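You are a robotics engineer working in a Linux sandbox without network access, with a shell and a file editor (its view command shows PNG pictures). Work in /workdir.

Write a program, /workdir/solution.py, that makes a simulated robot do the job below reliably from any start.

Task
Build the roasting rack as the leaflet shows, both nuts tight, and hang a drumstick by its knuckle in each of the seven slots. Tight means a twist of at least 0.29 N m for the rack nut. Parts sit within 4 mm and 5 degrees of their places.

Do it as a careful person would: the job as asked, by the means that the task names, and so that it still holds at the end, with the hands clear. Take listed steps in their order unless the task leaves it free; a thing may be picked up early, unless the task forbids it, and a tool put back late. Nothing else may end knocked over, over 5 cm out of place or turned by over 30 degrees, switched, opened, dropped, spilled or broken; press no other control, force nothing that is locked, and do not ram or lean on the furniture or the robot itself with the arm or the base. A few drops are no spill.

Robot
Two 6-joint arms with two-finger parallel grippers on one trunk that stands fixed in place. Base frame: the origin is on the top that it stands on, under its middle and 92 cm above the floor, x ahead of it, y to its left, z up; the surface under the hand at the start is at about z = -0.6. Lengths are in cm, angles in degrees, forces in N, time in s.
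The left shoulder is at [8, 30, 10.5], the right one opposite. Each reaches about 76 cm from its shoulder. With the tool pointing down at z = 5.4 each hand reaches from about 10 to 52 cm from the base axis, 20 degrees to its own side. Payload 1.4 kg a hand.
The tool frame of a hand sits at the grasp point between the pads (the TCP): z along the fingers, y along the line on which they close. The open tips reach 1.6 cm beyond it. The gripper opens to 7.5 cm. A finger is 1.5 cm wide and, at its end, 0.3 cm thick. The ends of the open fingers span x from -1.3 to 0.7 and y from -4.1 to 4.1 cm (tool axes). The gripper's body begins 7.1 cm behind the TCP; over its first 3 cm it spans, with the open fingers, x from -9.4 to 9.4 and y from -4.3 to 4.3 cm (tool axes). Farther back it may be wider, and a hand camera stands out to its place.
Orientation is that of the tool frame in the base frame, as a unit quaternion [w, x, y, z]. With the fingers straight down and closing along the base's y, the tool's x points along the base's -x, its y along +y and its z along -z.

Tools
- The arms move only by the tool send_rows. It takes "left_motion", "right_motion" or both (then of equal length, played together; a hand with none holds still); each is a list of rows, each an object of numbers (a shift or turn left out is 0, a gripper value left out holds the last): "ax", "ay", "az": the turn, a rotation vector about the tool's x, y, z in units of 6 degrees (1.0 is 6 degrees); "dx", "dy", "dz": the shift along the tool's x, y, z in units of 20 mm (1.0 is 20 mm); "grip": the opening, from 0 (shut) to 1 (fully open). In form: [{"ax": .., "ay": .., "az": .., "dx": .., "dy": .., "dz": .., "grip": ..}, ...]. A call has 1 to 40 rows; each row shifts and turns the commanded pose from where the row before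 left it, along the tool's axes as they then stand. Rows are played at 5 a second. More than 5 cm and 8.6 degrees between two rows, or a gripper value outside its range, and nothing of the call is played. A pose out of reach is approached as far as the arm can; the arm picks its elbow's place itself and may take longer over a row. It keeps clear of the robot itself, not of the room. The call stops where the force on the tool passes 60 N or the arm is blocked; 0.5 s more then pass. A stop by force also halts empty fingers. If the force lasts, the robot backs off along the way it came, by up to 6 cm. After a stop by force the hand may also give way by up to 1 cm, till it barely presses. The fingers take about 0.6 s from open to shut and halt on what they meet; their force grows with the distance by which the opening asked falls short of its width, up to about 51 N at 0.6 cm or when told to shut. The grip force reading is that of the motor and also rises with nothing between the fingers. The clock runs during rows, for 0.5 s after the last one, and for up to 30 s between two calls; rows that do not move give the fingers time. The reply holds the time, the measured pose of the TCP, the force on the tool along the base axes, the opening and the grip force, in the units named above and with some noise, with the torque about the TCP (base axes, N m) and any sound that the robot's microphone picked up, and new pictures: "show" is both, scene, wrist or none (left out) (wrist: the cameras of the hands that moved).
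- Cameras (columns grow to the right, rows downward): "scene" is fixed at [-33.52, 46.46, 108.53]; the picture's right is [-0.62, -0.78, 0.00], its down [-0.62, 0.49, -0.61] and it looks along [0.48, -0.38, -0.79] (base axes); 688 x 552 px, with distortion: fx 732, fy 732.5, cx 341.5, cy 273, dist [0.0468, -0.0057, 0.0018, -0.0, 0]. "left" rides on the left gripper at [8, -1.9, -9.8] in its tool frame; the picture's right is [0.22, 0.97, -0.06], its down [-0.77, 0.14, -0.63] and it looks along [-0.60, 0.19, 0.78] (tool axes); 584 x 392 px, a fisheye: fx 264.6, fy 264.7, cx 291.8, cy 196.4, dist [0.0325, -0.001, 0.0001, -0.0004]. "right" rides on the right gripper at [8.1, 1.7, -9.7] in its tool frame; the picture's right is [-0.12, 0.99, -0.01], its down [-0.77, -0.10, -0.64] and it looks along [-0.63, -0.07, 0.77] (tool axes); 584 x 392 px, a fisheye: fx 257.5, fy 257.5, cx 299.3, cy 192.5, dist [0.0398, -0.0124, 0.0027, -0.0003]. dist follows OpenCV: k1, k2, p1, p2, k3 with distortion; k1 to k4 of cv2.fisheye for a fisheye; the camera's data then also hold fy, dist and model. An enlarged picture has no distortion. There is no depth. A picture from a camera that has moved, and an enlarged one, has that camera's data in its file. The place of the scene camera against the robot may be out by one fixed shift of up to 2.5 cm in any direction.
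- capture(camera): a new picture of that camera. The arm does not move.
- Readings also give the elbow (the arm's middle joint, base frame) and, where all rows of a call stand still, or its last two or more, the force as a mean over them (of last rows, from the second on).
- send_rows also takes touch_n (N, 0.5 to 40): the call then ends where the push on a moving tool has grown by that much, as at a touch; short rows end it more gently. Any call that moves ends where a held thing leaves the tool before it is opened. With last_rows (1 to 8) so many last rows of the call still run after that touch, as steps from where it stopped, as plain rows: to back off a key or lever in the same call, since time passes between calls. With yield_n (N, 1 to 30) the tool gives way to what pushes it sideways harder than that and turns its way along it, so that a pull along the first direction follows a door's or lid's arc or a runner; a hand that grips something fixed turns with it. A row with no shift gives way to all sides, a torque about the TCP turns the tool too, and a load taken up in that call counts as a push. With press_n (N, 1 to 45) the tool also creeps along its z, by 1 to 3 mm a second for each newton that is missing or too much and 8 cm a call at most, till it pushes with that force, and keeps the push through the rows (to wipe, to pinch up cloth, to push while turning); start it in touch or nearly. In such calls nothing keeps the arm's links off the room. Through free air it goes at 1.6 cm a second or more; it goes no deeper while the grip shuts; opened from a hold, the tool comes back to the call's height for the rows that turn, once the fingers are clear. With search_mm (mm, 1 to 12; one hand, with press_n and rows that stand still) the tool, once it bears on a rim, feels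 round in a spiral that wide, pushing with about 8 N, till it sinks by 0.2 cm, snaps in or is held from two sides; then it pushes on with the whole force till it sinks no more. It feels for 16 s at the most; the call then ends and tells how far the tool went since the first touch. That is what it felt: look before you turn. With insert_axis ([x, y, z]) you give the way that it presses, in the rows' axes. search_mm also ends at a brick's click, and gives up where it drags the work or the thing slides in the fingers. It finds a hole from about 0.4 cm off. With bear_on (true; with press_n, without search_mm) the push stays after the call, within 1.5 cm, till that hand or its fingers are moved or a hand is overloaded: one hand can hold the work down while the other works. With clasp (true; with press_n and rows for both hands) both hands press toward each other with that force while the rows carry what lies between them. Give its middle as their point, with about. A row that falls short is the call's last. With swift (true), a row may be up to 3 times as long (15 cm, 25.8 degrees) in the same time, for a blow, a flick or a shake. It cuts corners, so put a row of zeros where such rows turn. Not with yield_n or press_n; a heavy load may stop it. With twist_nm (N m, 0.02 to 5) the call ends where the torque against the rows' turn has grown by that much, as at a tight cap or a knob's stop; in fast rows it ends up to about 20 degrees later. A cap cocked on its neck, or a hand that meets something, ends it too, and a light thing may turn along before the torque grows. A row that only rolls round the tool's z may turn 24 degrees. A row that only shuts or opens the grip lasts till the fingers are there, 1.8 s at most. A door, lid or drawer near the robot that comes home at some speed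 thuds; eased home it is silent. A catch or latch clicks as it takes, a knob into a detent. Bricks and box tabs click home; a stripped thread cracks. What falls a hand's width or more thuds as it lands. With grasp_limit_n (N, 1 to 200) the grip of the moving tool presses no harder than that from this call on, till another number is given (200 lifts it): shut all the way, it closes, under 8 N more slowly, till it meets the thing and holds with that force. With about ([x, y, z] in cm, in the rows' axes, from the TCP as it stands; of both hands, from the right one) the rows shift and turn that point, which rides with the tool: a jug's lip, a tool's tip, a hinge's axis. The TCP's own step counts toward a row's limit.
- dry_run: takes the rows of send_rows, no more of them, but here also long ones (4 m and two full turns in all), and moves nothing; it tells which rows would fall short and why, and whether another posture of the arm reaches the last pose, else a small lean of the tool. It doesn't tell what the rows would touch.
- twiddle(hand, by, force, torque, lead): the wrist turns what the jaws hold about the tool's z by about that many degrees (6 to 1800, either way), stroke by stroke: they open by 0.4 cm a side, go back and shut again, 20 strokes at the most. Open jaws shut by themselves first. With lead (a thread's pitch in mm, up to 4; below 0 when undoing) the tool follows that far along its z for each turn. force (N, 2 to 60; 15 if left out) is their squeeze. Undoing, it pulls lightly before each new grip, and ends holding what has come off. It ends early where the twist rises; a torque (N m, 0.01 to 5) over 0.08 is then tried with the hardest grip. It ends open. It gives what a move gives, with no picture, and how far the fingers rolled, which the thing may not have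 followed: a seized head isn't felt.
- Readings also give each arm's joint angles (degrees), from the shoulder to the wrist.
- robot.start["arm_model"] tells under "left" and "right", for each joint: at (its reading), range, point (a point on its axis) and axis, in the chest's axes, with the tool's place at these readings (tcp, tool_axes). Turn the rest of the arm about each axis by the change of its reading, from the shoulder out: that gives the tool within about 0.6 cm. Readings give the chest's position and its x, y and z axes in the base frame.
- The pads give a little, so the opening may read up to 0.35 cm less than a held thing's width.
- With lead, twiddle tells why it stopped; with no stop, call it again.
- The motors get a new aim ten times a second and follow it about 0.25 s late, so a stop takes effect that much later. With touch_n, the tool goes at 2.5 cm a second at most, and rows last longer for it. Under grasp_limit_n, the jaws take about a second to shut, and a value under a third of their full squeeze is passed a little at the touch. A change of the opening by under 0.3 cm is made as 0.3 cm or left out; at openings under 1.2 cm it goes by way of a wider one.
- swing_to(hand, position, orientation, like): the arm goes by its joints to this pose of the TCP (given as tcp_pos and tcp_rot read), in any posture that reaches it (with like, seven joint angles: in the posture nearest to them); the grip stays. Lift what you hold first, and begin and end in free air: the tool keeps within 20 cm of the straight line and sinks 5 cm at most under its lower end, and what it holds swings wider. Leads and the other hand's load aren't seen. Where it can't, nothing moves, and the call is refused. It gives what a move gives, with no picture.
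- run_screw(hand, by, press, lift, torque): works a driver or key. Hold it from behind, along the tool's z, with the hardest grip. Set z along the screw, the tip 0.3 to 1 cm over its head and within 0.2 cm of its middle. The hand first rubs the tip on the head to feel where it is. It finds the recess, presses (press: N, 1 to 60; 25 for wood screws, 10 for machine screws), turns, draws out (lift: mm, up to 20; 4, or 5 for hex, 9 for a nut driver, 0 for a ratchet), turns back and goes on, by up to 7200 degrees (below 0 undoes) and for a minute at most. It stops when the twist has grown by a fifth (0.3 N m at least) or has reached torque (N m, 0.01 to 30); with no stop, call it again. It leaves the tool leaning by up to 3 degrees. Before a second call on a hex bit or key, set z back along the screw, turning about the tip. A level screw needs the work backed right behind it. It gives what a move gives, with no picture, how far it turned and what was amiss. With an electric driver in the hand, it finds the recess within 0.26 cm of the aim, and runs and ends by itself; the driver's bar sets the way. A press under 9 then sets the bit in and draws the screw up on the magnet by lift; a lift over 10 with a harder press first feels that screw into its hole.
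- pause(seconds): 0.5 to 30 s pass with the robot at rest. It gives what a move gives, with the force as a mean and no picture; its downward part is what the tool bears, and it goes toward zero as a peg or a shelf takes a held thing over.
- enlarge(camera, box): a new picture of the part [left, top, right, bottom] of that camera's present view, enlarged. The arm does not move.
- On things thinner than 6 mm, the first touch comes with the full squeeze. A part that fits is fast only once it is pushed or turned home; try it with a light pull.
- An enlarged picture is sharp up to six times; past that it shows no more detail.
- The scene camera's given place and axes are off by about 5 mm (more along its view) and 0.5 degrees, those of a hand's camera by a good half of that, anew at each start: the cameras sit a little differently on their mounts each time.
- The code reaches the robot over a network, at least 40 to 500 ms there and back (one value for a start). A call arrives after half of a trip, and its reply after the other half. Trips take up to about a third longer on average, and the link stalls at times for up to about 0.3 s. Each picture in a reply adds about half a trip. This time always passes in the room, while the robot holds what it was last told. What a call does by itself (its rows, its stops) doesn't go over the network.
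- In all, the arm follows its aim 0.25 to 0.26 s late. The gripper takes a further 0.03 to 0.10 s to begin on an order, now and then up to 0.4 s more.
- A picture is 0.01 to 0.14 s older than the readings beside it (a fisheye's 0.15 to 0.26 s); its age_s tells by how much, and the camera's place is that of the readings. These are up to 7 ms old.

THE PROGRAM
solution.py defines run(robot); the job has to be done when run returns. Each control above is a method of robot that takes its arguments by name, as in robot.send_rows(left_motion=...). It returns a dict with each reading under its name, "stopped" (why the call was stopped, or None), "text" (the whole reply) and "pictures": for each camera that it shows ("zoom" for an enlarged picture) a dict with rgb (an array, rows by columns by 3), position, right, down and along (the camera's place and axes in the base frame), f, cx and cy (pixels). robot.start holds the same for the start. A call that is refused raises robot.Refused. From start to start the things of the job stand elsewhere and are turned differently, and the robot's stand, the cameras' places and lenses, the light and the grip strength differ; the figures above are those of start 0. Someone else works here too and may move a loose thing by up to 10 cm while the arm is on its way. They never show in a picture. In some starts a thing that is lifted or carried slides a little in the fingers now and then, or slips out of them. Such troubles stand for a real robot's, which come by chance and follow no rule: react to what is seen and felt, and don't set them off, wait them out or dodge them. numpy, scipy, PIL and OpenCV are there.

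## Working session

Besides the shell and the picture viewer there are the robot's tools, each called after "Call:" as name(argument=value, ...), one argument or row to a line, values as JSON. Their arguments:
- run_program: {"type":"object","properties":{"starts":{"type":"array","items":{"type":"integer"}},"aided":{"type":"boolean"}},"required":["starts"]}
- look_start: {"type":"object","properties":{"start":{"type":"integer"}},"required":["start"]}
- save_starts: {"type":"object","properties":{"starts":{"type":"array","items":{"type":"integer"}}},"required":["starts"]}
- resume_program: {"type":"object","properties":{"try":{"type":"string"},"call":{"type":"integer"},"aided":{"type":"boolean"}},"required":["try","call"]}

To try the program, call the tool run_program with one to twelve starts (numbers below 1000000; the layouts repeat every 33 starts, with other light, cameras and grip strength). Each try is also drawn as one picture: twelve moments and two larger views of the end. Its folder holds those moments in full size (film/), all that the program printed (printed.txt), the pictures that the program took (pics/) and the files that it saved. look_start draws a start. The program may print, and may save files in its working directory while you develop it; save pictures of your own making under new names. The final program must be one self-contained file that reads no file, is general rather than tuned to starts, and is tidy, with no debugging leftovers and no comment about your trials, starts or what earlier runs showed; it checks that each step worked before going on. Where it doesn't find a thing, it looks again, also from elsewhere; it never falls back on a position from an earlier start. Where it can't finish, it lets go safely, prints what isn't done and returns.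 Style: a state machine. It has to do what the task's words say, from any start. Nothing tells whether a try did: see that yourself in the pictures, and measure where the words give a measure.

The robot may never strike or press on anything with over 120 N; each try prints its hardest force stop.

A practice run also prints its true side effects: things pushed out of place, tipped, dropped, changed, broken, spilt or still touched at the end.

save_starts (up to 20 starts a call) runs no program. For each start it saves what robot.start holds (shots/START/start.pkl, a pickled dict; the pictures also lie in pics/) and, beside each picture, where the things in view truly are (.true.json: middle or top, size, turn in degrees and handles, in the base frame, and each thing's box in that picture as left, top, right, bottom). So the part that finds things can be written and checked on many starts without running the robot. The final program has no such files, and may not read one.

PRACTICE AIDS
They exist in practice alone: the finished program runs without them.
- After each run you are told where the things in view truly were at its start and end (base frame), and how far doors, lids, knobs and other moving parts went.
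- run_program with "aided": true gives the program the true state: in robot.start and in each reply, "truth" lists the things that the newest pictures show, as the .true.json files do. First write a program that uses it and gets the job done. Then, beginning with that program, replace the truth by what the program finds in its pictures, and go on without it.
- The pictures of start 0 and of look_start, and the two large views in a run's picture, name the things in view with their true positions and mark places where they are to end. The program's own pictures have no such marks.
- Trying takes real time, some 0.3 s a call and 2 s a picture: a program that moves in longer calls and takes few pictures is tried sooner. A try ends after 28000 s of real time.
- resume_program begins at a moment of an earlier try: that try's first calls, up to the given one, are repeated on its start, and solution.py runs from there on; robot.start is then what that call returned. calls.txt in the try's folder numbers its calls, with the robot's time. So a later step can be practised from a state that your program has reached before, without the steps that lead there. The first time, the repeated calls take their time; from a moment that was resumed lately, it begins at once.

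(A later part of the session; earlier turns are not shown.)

```bash
cd /workdir && cat src/job.py
```

```text
# ----------------------------------------------------------------- handling
SQUEEZE = {"post": 200, "rail": 200, "nut": 25, "drumstick": 3}
RAIL_TOP, STUD_TOP = SOCKET_FLOOR + POST_SHOULDER + RAIL_THICKNESS, SOCKET_FLOOR + POST_LENGTH
# How far a part may be from where it is thought to be: as it lies, in the fingers, and in the rack.
LYING = {"post": (0.25, 0.25, 0.02, 0.1, 0.1, 8), "rail": (0.25, 0.25, 0.03, 0.1, 0.1, 1), "nut": (0.25, 0.25, 0.02, 0, 0, 0),
         "drumstick": (0.25, 0.25, 0.05, 0.5, 0.5, 3)}
HELD = {"post": (0.06, 0.04, 0.06, 0.3, 0.7, 0.3), "rail": (0.1, 0.05, 0.1, 0.5, 2, 0.5), "nut": (0.08, 0.05, 0.08, 0.5, 2, 0.5),
        "drumstick": (0.15, 0.05, 0.15, 2, 7, 2), "knuckle": (0.06, 0.03, 0.06, 0.5, 1, 0.5)}
BUILT = {"tray": (0.2, 0.2, 0.01, 0, 0, 0.7), "post": (0.15, 0.15, 0.1, 0.5, 0.5, 1), "rail": (0.25, 0.25, 0.02, 0.4, 0.4, 1),
         "nut": (0.15, 0.15, 0.06, 0, 0, 0), "drumstick": (0.2, 0.2, 0.03, 1, 1, 0)}


class Lost(Trouble):
    def __init__(self, part):
        super().__init__(f"the {part.kind} is not where it was")
        self.part = part


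class Hands:
    """Looking at, taking and setting down parts."""

    def __init__(self, robot):
        self.calibration = Calibration(robot.start)
        self.arms = [Arm(robot, hand, self.calibration) for hand in SIDE]
        self.room = Room(self.arms)
        self.tray = self.rail = self.scale = None

    def holder(self):
        return next((arm for arm in self.arms if arm.load), None)

    def park(self, arm):
        side = SIDE[arm.hand]
        rest = np.array([side * np.clip(1.5 * (side * self.tray.T[1, 3] - 6), 0, 40) if self.tray else 0, -20, 84, 86, 0, 0])
        if norm(rest - arm.aim) > 1:
            arm.sweep(self.room.route(arm, rest))

    def travel(self, arm, q):
        self.park(self.room.other(arm))
        arm.sweep(self.room.route(arm, q), 2.5 if arm.load else 4.0)

    def go_to(self, arm, target):
        self.travel(arm, arm.nearest(target[None])[0])

    def inspect(self, points, side, reach, margin):
        """A wide and an enlarged picture of some points, from about that side, by the hand that can take them best."""
        target = np.reshape(points, (-1, 3)).mean(0)
        choices = [c for arm in self.arms for c in self.room.viewpoints(arm, target, side, reach)]
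        if not choices:
            return []
        _, arm, q = min(choices, key=lambda c: c[0])
        self.travel(arm, q)
        return [arm.glance(), arm.look(points, margin)]

    def move_rack(self, change):
        for part in self.room.parts:
            if part.seat is not None:
                part.T = change @ part.T

    def track(self, part, views, spread, centre=None, outline=None):
        """Find a part anew near its place; with the tray or the fitted rail, the whole rack goes along."""
        frame = pose(p=part.points().mean(0) if centre is None else centre)
        fit = refit(OUTLINES[outline or part.kind], views, part.T, part.scale, frame, spread)
        of_rack = part.seat is not None and part in (self.tray, self.rail)
        if fit.support < (0.5 if part.seat is None else 0.4):
            raise Lost(self.tray if of_rack else part)
        if of_rack:
            level = [pose(turn(Z, heading(T[:3, 0])), T[:3, 3] * (1, 1, 0)) for T in (fit.T, part.T)]
            self.move_rack(level[0] @ inv(level[1]))
        part.T = fit.T

    def grips(self, arm, part):
        return -0.45 < arm.opening - WIDTHS[part.kind] * self.scale < 0.3

    def check_hold(self, arm, views, outline=None):
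        """Find the hand's load anew in its pictures, and rule out what it hides there."""
        part, tool, outline = arm.load, arm.tool(), outline or arm.load.kind
        guess, frame = tool @ arm.hold, tool @ pose(p=0.7 * Z)
        if outline == "drumstick":
            swings = [guess, *(frame @ pose(turn(Y, (-35, -12, 12, 35))) @ inv(frame) @ dangle(tool, arm.hold))]
            fit = max((Fit(OUTLINES[outline], views, T, self.scale, frame, HELD[outline]) for T in swings), key=lambda f: f.merit)
        else:
            fit = refit(OUTLINES[outline], views, guess, self.scale, frame, HELD[outline])
        if fit.support < 0.35 or not self.grips(arm, part):
            raise Trouble(f"the {part.kind} is not in the fingers as it should be")
        part.T, arm.hold = fit.T, inv(tool) @ fit.T
        for view in views:
            view.hide(apply(part.T, OUTLINES[outline][:, :3] * self.scale))

    def fetch(self, plan):
        """Look at the part from close by, take it and lift it; a drumstick is raised about its thick end."""
        arm, part, spread = plan.arm, plan.part, LYING[plan.part.kind]
        P('fetch', part.kind, part.T[:3, 3], arm.hand, float(plan.merit), plan.goal, 'z', (part.T @ plan.grasp)[:3, 2])
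        arm.grip(SPANS[part.kind] * self.scale)
        self.go_to(arm, before(part, part.T @ plan.grasp))
        expected = part.points()
        self.track(part, [arm.look(part.points(), 3)], spread)
        if norm(part.points() - expected).max() > 1.2:
            raise Trouble(f"the {part.kind} has moved")
        if part.kind == "rail":
            arm.slide(shifted(part.T @ plan.grasp, 1.7 * Z))
            self.track(part, [arm.glance()], spread)
            arm.creep(shifted(part.T @ plan.grasp, 1.7 * Z))
        elif norm(part.points() - expected).max() > 0.4:
            arm.slide(before(part, part.T @ plan.grasp))
        arm.slide(part.T @ plan.grasp, 0.7)
        arm.creep(part.T @ plan.grasp)
        P('miss', (inv(part.T @ plan.grasp) @ arm.tool())[:3, 3], arm.force, 'sag', arm.sag)
        arm.grip(0, SQUEEZE[part.kind])
        P('open', arm.opening - WIDTHS[part.kind] * self.scale)
        if not self.grips(arm, part):
            raise Lost(part)
        self.track(part, [arm.look(part.points(), 2)], np.multiply(spread, (0.5, 0.5, 0.5, 2, 2, 0.5)))
        tool, arc = arm.tool(), np.radians(np.arange(0, 61, 6))
        rises = np.outer(np.arange(0, 4.3, 0.6), Z)
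        if part.kind == "drumstick":
            rises = 9 * (np.outer(np.cos(arc) - 1, unit(part.T[:3, 2] * (1, 1, 0))) + np.outer(np.sin(arc), Z))
            rises = np.vstack([rises, rises[-1] + np.outer(np.arange(1, 5), Z * self.scale)])
        arm.load, arm.hold, arm.lift = part, inv(tool) @ part.T, shifted(tool, rises)
        P('hold', (arm.hold @ plan.grasp)[:3, 3], turn_of(arm.hold @ plan.grasp))
        arm.follow(arm.lift[1:], give=60)

    def let_go(self, arm, span=None):
        """Take the push off, open the fingers and draw back."""
        part = arm.load
        arm.send([arm.q])
        part.T = arm.tool() @ arm.hold
        arm.grip((span or SPANS[part.kind]) * self.scale, arm.squeeze)
        arm.load = None
        arm.slide(before(part, arm.tool()), 0.7, give=40)

    def put_back(self, arm):
        self.go_to(arm, arm.lift[-1])
        arm.follow(arm.lift[::-1], give=60)
        self.let_go(arm)

    def enter(self, arm, sight, points, press):
        """Try until the load slips past a rim; sight() looks and gives the pose in which the load meets the rim."""
        rim_pose = sight()
        for attempt in range(14):
            aside = self.room.random.normal(0, min(0.015 * attempt, 0.1), 3) * (1, 1, 0)
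            arm.slide(shifted(rim_pose, 0.35 * Z + aside) @ inv(arm.hold), 0.4)
            for _ in range(3):
                arm.creep(shifted(rim_pose, 0.2 * Z + aside) @ inv(arm.hold), apply(arm.hold, points), 0.06)
                rim_pose = sight()
                above = apply(arm.load.T, points) - apply(rim_pose, points)
                P('above', above.ravel(), 'sag', arm.sag)
                if norm((above - aside)[:, :2]).max() < 0.1:
                    break
            arm.slide(shifted(rim_pose, -press * Z + aside) @ inv(arm.hold), 0.2)
            below = apply(arm.tool() @ arm.hold, points) - apply(rim_pose, points)
            P('below', below.ravel(), arm.force)
            if below[:, 2].max() < -0.5 * press:
                return rim_pose
            if below[:, 2].min() > 0.1:
                arm.hold = inv(arm.tool()) @ shifted(arm.tool() @ arm.hold, -below[:, 2].min() * Z)
        raise Trouble(f"the {arm.load.kind} does not go in")


# ------------------------------------------------------------------ the job
# Angles of the right arm from which its camera looks over the counter; the left arm mirrors them.
SURVEY = np.array([(3, -8, 82, 84, 0, 0), (22, -12, 84, 86, -25, 60), (8, -5, 79, 86, 20, -100), (20, -12, 88, 76, 0, 20),
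                   (30, 0, 74, 86, -25, 110), (38, 5, 69, 86, 25, -50), (48, 15, 59, 76, -10, 30), (55, -5, 83, 82, -30, -20),
                   (50, 12, 62, 86, 10, -112), (65, 12, 64, 86, -25, 85)], float)
COUNTS = {"rail": 1, "drumstick": 7, "post": 2, "nut": 2}
PITCH, TWIST_AIM, TWIST_ENOUGH = 0.1, 0.39, 0.33
MOST_TROUBLES, MOST_SEARCHES = 30, 6


class Job(Hands):
    """The state machine: each state is a method that returns the name of the next one."""

    def __init__(self, robot):
        super().__init__(robot)
        self.missing, self.tight, self.troubles, self.searches = [], set(), [], 0
        self.part, self.checked = None, False

    def run(self):
        state = "rise"
        while state:
            P('STATE', state); self.state = state; checkpoint(state, self)
            try:
                state = getattr(self, state)()
            except Trouble as trouble:
                print(f"{state}: {trouble}")
                P('TROUBLE', state, trouble)
                self.troubles.append(trouble)
                state = "recover" if len(self.troubles) < MOST_TROUBLES else "finish"

    # Finding the parts
    def rise(self):
        """Lift the hands to where their cameras can look over the counter."""
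        shares = np.arange(1, 11) / 10
        self.arms[0].grip(1.1)
        for arm in self.arms:
            T = arm.tool()
            pitches = turn(unit(np.cross(T[:3, 3] - foot(arm.hand), Z)), 35 * shares)
            arm.send(arm.nearest(pose(pitches @ T[:3, :3], T[:3, 3] + np.outer(shares, Z) * (25 - T[2, 3]))))
            arm.grip(1.1)
            arm.sweep([self.outlooks(arm)[0]])
        return "survey"

    @staticmethod
    def outlooks(arm):
        return SURVEY * np.where([1, 0, 0, 0, 1, 1], -SIDE[arm.hand], 1)

    def scan(self):
        views = []
        for arm in self.arms[::-1]:
            for q in self.outlooks(arm) + self.room.random.normal(0, 3 * min(self.searches, 2), SURVEY.shape) * (1, 0, 0, 0, 0, 0):
                arm.sweep([q])
                views.append(arm.picture(*WIDE))
            arm.sweep([self.outlooks(arm)[0]])
        return views

    def survey(self):
        """Calibrate the arms on the counter, and find the parts and the tall things around them."""
        views = self.calibration.learn(self.scan())
        self.views = views
        tray = max(find_tray(views), key=lambda f: f.merit, default=None)
        if tray is None or tray.support < 0.7:
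            self.searches += 1
            return "survey" if self.searches < 3 else "finish"
        self.scale, self.tray = tray.scale, Part("tray", tray.T, tray.scale)
        self.tray.seat = 0
        self.room.parts.append(self.tray)
        self.missing = [Part(kind, self.tray.at(0, 14, 0), self.scale) for kind, count in COUNTS.items() for _ in range(count)]
        self.rail = self.missing[0]
        self.adopt(views, "rail")
        self.adopt(views, "drumstick")
        self.room.chart(views)
        self.room.fence()
        views += self.look_round(self.tray.at(0, 14, 6)[:3, 3], 32)
        self.adopt(views, "post")
        self.adopt(views, "nut")
        return "choose"

    def look_round(self, centre, reach):
        sides = turn(Z, self.room.random.uniform(0, 120) + np.arange(3) * 120) @ (0.6, 0, 1)
        return [view for side in sides for view in self.inspect(centre, side, reach, 17)]

    def adopt(self, views, kind):
        """Give the missing parts of a kind the best of the free places at which the views show one."""
        wanted = [p for p in self.missing if p.kind == kind]
        fits = find_tray(views) if kind == "tray" else find(views, kind, self.scale, COUNTS[kind] + 5)
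        for fit in sorted(fits, key=lambda f: -f.merit):
            P('cand', kind, fit.T[:3, 3], fit.T[:3, 2], float(fit.merit), fit.support)
            if wanted and fit.support > 0.55 and (kind == "tray" or self.room.overlap(wanted[0], fit.T) < 0.45):
                part = wanted.pop(0)
                if kind == "tray":
                    self.move_rack(fit.T @ inv(part.T))
                part.T = fit.T
                self.missing.remove(part)
                self.room.parts.append(part)
                P('adopt', kind, fit.T[:3, 3], fit.T[:3, 2], float(fit.merit), fit.support)
        self.room.fence()

    def search(self):
        """Look for a missing part: where it was last, then at ever other places round the tray."""
        part, self.searches = self.missing[0], self.searches + 1
        if self.searches > MOST_SEARCHES:
            return "finish"
        places = [part.T, self.tray.at(22, 6, 0), self.tray.at(-22, 6, 0), self.tray.at(0, 14, 0), self.tray.at(0, -6, 0), part.T]
        self.adopt(self.look_round(places[self.searches - 1][:3, 3] * (1, 1, 0) + 3 * Z, 32), part.kind)
        if part not in self.missing:
            self.searches = 0
        return "choose"

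    def choose(self):
        """The leaflet's next step."""
        def loose(kind):
            return any(p.seat is None for p in self.room.all(kind))

        if self.missing:
            return "search"
        if loose("post"):
            return "stand_post"
        if loose("rail"):
            return "lay_rail"
        if len(self.tight) < COUNTS["nut"]:
            return "fit_nut"
        return "hang_drumstick" if loose("drumstick") else "check"

    def candidates(self, kind):
        """The arms and parts among which to choose: just the one that is held, if there is one."""
        if self.holder():
            return [(self.holder(), self.holder().load)]
        return [(arm, part) for arm in self.arms for part in self.room.all(kind) if part.seat is None]

    def free_seats(self, kind, seats):
        return [seat for seat in seats if seat not in [p.seat for p in self.room.all(kind)]]

    def take(self, plan):
        self.part = plan.part
        if not plan.arm.load and plan.part.seat is None:
            self.fetch(plan)
        return plan.arm, plan.part

    # Building the rack
    def stand_post(self):
        tray, depth = self.tray, SOCKET_TOP - SOCKET_FLOOR
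        xs, yaws = combinations(self.free_seats("post", (-SOCKET_X, SOCKET_X)), range(0, 360, 90))
        seats = pose(turn(Z, yaws), (np.outer(xs, X) + SOCKET_FLOOR * Z) * self.scale)
        plan = best_plan(plan_carry(self.room, arm, post, tray.T @ seats, 5) for arm, post in self.candidates("post"))
        arm, post = self.take(plan)

        def over_floor(height):
            return shifted(tray.T @ seats[plan.goal], height * self.scale * Z)

        def sight():
            mouth = over_floor(depth)[:3, 3]
            views = [arm.glance(), arm.look([mouth, (arm.tool() @ arm.hold)[:3, 3]], 2.5)]
            self.check_hold(arm, views)
            self.track(tray, views, BUILT["tray"], mouth)
            return over_floor(depth)

        self.go_to(arm, over_floor(depth + 2.5) @ inv(arm.hold))
        self.enter(arm, sight, [(0, 0, 0)], 1.0)
        arm.slide(over_floor(-1.2) @ inv(arm.hold), 0.4)
        P('home', (inv(over_floor(0)) @ arm.tool() @ arm.hold)[:3, 3], arm.force)
        if (inv(over_floor(0)) @ arm.tool() @ arm.hold)[2, 3] > 0.35:
            raise Trouble("the post does not go home")
        post.seat = xs[plan.goal]
        self.let_go(arm)
        post.T = over_floor(0)
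        self.track(post, [arm.look(post.points())], BUILT["post"], post.T[:3, 3], "standing post")
        return "choose"

    def turn_rail(self, merit):
        """Set the rail down across the tray, if from there it can be laid with more than this merit."""
        rail, room = self.rail, self.room
        yaw, x, shift = combinations([*range(45, 136, 15), *range(-135, -44, 15)], (-3, 0, 3), (-3, 0, 3))
        stops = self.tray.T @ pose(turn(Z, yaw), np.outer(x, X) + (TRAY_RIM + RAIL_THICKNESS) * self.scale * Z) @ pose(p=np.outer(shift, X))
        stops = [T for T in stops if room.room_for(rail, T, [self.tray]) > 1]
        goal, choices = self.tray.at(0, 0, RAIL_TOP)[None], []
        for T in stops:
            onward = max(plan_carry(room, arm, rail, goal, 3.5, T).merit for arm in self.arms)
            if onward > merit:
                plans = [plan_carry(room, arm, rail, T[None], 4) for arm in self.arms]
                choices += [p._replace(merit=min(p.merit, onward) - 0.03 * norm((inv(self.tray.T) @ T)[:2, 3]), goal=T) for p in plans]
        plan = max(choices, key=lambda p: p.merit, default=None)
        if plan is None or plan.merit < merit:
            return False
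        arm, _ = self.take(plan)
        self.go_to(arm, shifted(plan.goal, 4 * Z) @ inv(arm.hold))
        self.check_hold(arm, [arm.glance()])
        arm.slide(shifted(plan.goal, -0.3 * Z) @ inv(arm.hold), 0.5)
        self.let_go(arm)
        self.track(rail, [arm.glance()], (0.25, 0.25, 0.1, 1, 1, 1))
        return True

    def lay_rail(self):
        """Lay the rail on the studs with its four slots to the front."""
        tray, holes = self.tray, np.outer((-SOCKET_X, SOCKET_X), X * self.scale)
        plans = [plan_carry(self.room, arm, rail, tray.at(0, 0, RAIL_TOP)[None], 3.5) for arm, rail in self.candidates("rail")]
        merit = max(p.merit for p in plans)
        P('rail merit', float(merit))
        if merit < 0.1 and not self.holder() and self.turn_rail(max(merit + 0.2, -2)):
            return "choose"
        arm, rail = self.take(best_plan(plans))

        def sight():
            views = [arm.glance(), arm.look(apply(arm.tool() @ arm.hold, holes), 3)]
            self.check_hold(arm, views)
            self.track(tray, views, BUILT["tray"], outline="frame")
            return tray.at(0, 0, STUD_TOP + RAIL_THICKNESS)

        self.go_to(arm, tray.at(0, 0, STUD_TOP + 2.3) @ inv(arm.hold))
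        self.enter(arm, sight, holes, 0.8)
        arm.slide(tray.at(0, 0, RAIL_TOP - 0.5) @ inv(arm.hold), 0.3)
        P('home', (apply(arm.tool() @ arm.hold, holes) - apply(tray.at(0, 0, RAIL_TOP), holes)).ravel(), arm.force)
        self.let_go(arm)
        rail.T = tray.at(0, 0, RAIL_TOP)
        self.track(rail, [arm.look(rail.points())], (0.2, 0.2, 0.1, 1, 1, 1))
        P('rail', (inv(tray.T) @ rail.T)[:3, 3] / self.scale, turn_of(inv(tray.T) @ rail.T))
        if norm(apply(rail.T, holes) - apply(tray.at(0, 0, RAIL_TOP), holes)).max() > 0.7:
            raise Trouble("the rail is not on both studs")
        rail.seat, rail.T = 0, tray.at(0, 0, RAIL_TOP)
        return "choose"

    def fit_nut(self):
        begun = [(arm, nut) for arm in self.arms for nut in self.room.all("nut") if nut.seat is not None and nut not in self.tight]
        x = begun[0][1].seat if begun else self.free_seats("nut", (SOCKET_X, -SOCKET_X))[0]
        plan = best_plan(plan_nut(self.room, arm, nut, self.rail.at(x, 0, 0), lean)
                         for arm, nut in begun or self.candidates("nut") for lean in range(5, 36, 5))
        arm, nut = self.take(plan)
        post = next(p for p in self.room.all("post") if p.seat == x)
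        if arm.load:
            self.start_nut(arm, post, *plan.goal[1:])
        self.screw(arm, nut, post, *plan.goal)
        self.tight.add(nut)
        arm.slide(before(nut, arm.tool()), give=40)
        return "choose"

    def start_nut(self, arm, post, high, low):
        """Measure the stud from two sides, set the nut on it and give it a first turn."""
        nut, views = arm.load, []
        arm.hold = arm.hold @ pose(turn(Z, heading(inv(arm.hold)[:3, 1]) - 90))

        def on_stud(yaw, height=0.0):
            return pose(turn(Z, heading(self.rail.T[:3, 0]) + yaw), post.at(0, 0, POST_LENGTH)[:3, 3] + height * Z)

        def sight():
            views.extend([arm.glance(), arm.look(on_stud(0, 1.2)[:3, 3], 3.2)])
            self.check_hold(arm, views[-2:])
            return on_stud(high)

        for yaw in (max(high - 90, low), high):
            self.go_to(arm, on_stud(yaw, 1.8) @ inv(arm.hold))
            sight()
        self.track(self.rail, views, BUILT["rail"], on_stud(0)[:3, 3])
        post.T = self.rail.at(post.seat, 0, SOCKET_FLOOR - RAIL_TOP)
        self.track(post, views[1::2], (0.12, 0.12, 0.05, 0, 0, 0), outline="stud")
        self.enter(arm, sight, [(0, 0, 0)], 0.8)
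        arm.follow(on_stud(np.linspace(high, low, 20), -0.9) @ inv(arm.hold))
        nut.seat, nut.T, arm.load = post.seat, on_stud(0, -0.6), None

    def screw(self, arm, nut, post, grasp, high, low):
        """Run a nut down stroke by stroke: lightly and fast at first, then with a firm grip, feeling the twist."""
        idle, attempts = [arm.torque[2]], 0

        def at(yaw, press=0.0):
            floor = post.at(0, 0, RAIL_TOP - SOCKET_FLOOR)[2, 3]
            return pose(turn(Z, heading(self.rail.T[:3, 0]) + yaw), (*nut.T[:2, 3], floor + 0.4 - press)) @ grasp

        def gap():
            self.track(nut, [arm.glance(), arm.look(nut.points(), 3)], BUILT["nut"])
            P('gap', float(nut.T[2, 3] - post.at(0, 0, RAIL_TOP - SOCKET_FLOOR)[2, 3]), nut.T[:3, 3])
            return nut.T[2, 3] - post.at(0, 0, RAIL_TOP - SOCKET_FLOOR)[2, 3]

        for count in range(int(14 * 360 / (high - low))):
            arm.grip(3.8 * self.scale)
            now = high - heading((inv(arm.tool(arm.aim) @ inv(grasp)) @ at(high + 20) @ inv(grasp))[:3, 0]) % 360 + 20
            arm.follow(at(np.linspace(now, high, 2 + int(abs(high - now) / 16))[1:]), swift=True)
            if count % 3 == 0 or attempts:
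                height = gap()
            arm.creep(at(high), within=0.1)
            if height > 0.25:
                arm.grip(0, 12)
                arm.follow(at(np.linspace(high, low, 2 + (high - low) // 14)[1:], 0.4), swift=True)
                idle.append(arm.torque[2])
                P('fast', arm.opening, arm.force, arm.torque)
                height -= PITCH * (high - low) / 360
                continue
            twist = self.wrench(arm, lambda yaw: at(yaw, 2 + 0.7 * min(attempts, 2)), high, low, idle)
            attempts += twist > 0.2
            if twist > (TWIST_AIM if attempts < 3 else TWIST_ENOUGH):
                arm.grip(3.8 * self.scale)
                if gap() > 0.25:
                    raise Trouble("the nut is stuck above the rail")
                return
            if attempts > 4:
                break
        raise Trouble("the nut does not get tight")

    @staticmethod
    def wrench(arm, pressed, yaw, low, idle):
        """One firm stroke that bears down on the rack; it ends where the twist is enough or grows no more."""
        arm.grip(0)
        arm.slide(pressed(yaw), 0.5)
        twists = [0.0, 0.0]
        while yaw > low:
            yaw = max(yaw - np.clip((TWIST_AIM - twists[-1]) * 36, 3, 14), low)
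            arm.follow([pressed(yaw)] * 2, swift=True)
            twists.append(arm.torque[2] - np.median(idle))
            if max(twists) < 0.06:
                idle.append(arm.torque[2])
            steady = np.convolve(twists, (0.5, 0.5), "valid")
            if steady[-1] > TWIST_AIM or steady.max() > 0.2 and steady[-3:].max() < steady[:-3].max(initial=0) + 0.02:
                break
        P('wrench', float(yaw), np.array(twists[2:]), float(np.median(idle)), arm.opening, arm.force, (inv(pressed(yaw)) @ arm.tool())[:3, 3])
        arm.send([arm.q])
        return steady.max()

    # Hanging the drumsticks
    def hang_drumstick(self):
        rail, slots, arm = self.rail, self.free_seats("drumstick", SLOTS), self.holder()
        if arm:
            slot = max((s for s in slots if s[1] == slots[0][1]), key=lambda s: hanging_ways(self.room, arm, rail, s)[2].max())
        else:
            plan = plan_drumstick(self.room, rail, slots)
            (arm, _), slot = self.take(plan), plan.goal
        part, knuckle = arm.load, KNUCKLE_MIDDLE * self.scale * Z

        def sight(outline):
            views = [arm.glance(), arm.look((arm.tool() @ arm.hold)[:3, 3] - Z, 4)]
            self.check_hold(arm, views, outline)
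            P('held', arm.opening, 'axis', part.T[:3, 2], apply(arm.hold, knuckle), 'at', apply(inv(rail.T), part.T[:3, 3]) / self.scale - (slot[0], 0, 0))
            return views

        sight("drumstick")
        arm.squeeze = 6
        yaw, lean, merit = hanging_ways(self.room, arm, rail, slot)
        tools = leaning(yaw, lean, np.zeros(3), 0.0)
        tilts = (inv(rail.T) @ tools @ arm.hold)[:, :2, 2]
        tool = tools[np.argmax(merit - norm(tilts * (4, 1.5)))]

        def target(out, up):
            return shifted(tool, knuckle_spot(rail, slot, out, up) - apply(tool @ arm.hold, knuckle))

        self.go_to(arm, target(*HANGING_WAY[0]))
        self.track(rail, sight("drumstick"), BUILT["rail"], knuckle_spot(rail, slot, 0, 0))
        arm.slide(target(*HANGING_WAY[1]), 0.7)
        self.track(rail, sight("knuckle"), BUILT["rail"], knuckle_spot(rail, slot, 0, 0))
        arm.creep(target(*HANGING_WAY[1]))
        tips = apply(target(0, 0), [(PAD_MIDDLE + side * PAD_HALF, 0, TIP) for side in (-1, 1)])
        lowest = max(0.05 - apply(inv(rail.T), tips)[:, 2].min(), 0) / self.scale
        arm.slide(target(0, min(lowest + 0.6, HANGING_WAY[1][1])), 0.4)
        arm.slide(target(0, lowest), 0.3)
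        arm.creep(target(0, lowest), within=0.15, tries=2)
        sight("knuckle")
        if norm(apply(part.T, knuckle) - knuckle_spot(rail, slot, 0, lowest)) > 0.5:
            arm.slide(target(*HANGING_WAY[0]), 0.5)
            raise Trouble("the drumstick does not go into its slot")
        part.seat = slot
        self.let_go(arm, 3.6)
        part.T = rail.at(slot[0], slot[1] * HANGING_Y, 0)
        self.track(part, [arm.look(part.T[:3, 3], 4)], BUILT["drumstick"], part.T[:3, 3], "knuckle")
        P('hung', apply(inv(rail.T), part.T[:3, 3]) / self.scale - (slot[0], 0, 0))
        return "choose"

    # Ending
    def check(self):
        """Look over the finished rack once more."""
        for x in (-7, 7):
            views = self.inspect(self.rail.at(x, 0, 0)[:3, 3], 2 * Z - X, 20, 8)
            self.track(self.rail, views, BUILT["rail"])
            for part in self.room.all("nut") + self.room.all("drumstick"):
                if np.ravel(part.seat)[0] * x >= 0:
                    self.track(part, views, BUILT[part.kind], part.T[:3, 3], "knuckle" if part.kind == "drumstick" else None)
        self.checked = True
        return "finish"

    def lose(self, part):
        if part in self.room.parts:
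            self.room.parts.remove(part)
            self.missing.append(part)
            self.tight.discard(part)
            part.seat = 0 if part is self.tray else None

    def recover(self):
        """Note what is lost, open empty hands, and draw up from whatever they are close to."""
        if self.tray is None:
            return "finish"
        if self.part:
            self.part.failures += 1
        if isinstance(self.troubles[-1], Lost):
            self.lose(self.troubles[-1].part)
        for arm in self.arms:
            if arm.load:
                arm.wait(4)
                if not self.grips(arm, arm.load):
                    arm.load.T = arm.tool()
                    self.lose(arm.load)
                    arm.load = None
            if not arm.load and arm.span == 0:
                arm.grip(min(arm.opening + 1.2, FULL_OPENING))
            if self.room.clearance(arm, arm.q[None]) < 2 or arm.tool()[2, 3] < 17:
                arm.slide(shifted(arm.tool(), 5 * Z), 0.7, give=60)
        return "choose"

    def finish(self):
        """Set down what is still held, take the hands clear and tell what isn't done."""
        for arm in self.arms:
            with contextlib.suppress(Trouble):
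                if arm.load:
                    self.put_back(arm)
                if self.tray:
                    self.park(arm)
        placed = collections.Counter(p.kind for p in self.room.parts if p.seat is not None and (p.kind != "nut" or p in self.tight))
        left = [f"{count - placed[kind]} of {count} {kind}(s)" for kind, count in COUNTS.items() if placed[kind] < count]
        print("Done: the rack is built and loaded." if self.checked else "Not done: " + (", ".join(left) or "the last check"))


def run(robot):
    Job(robot).run()
```

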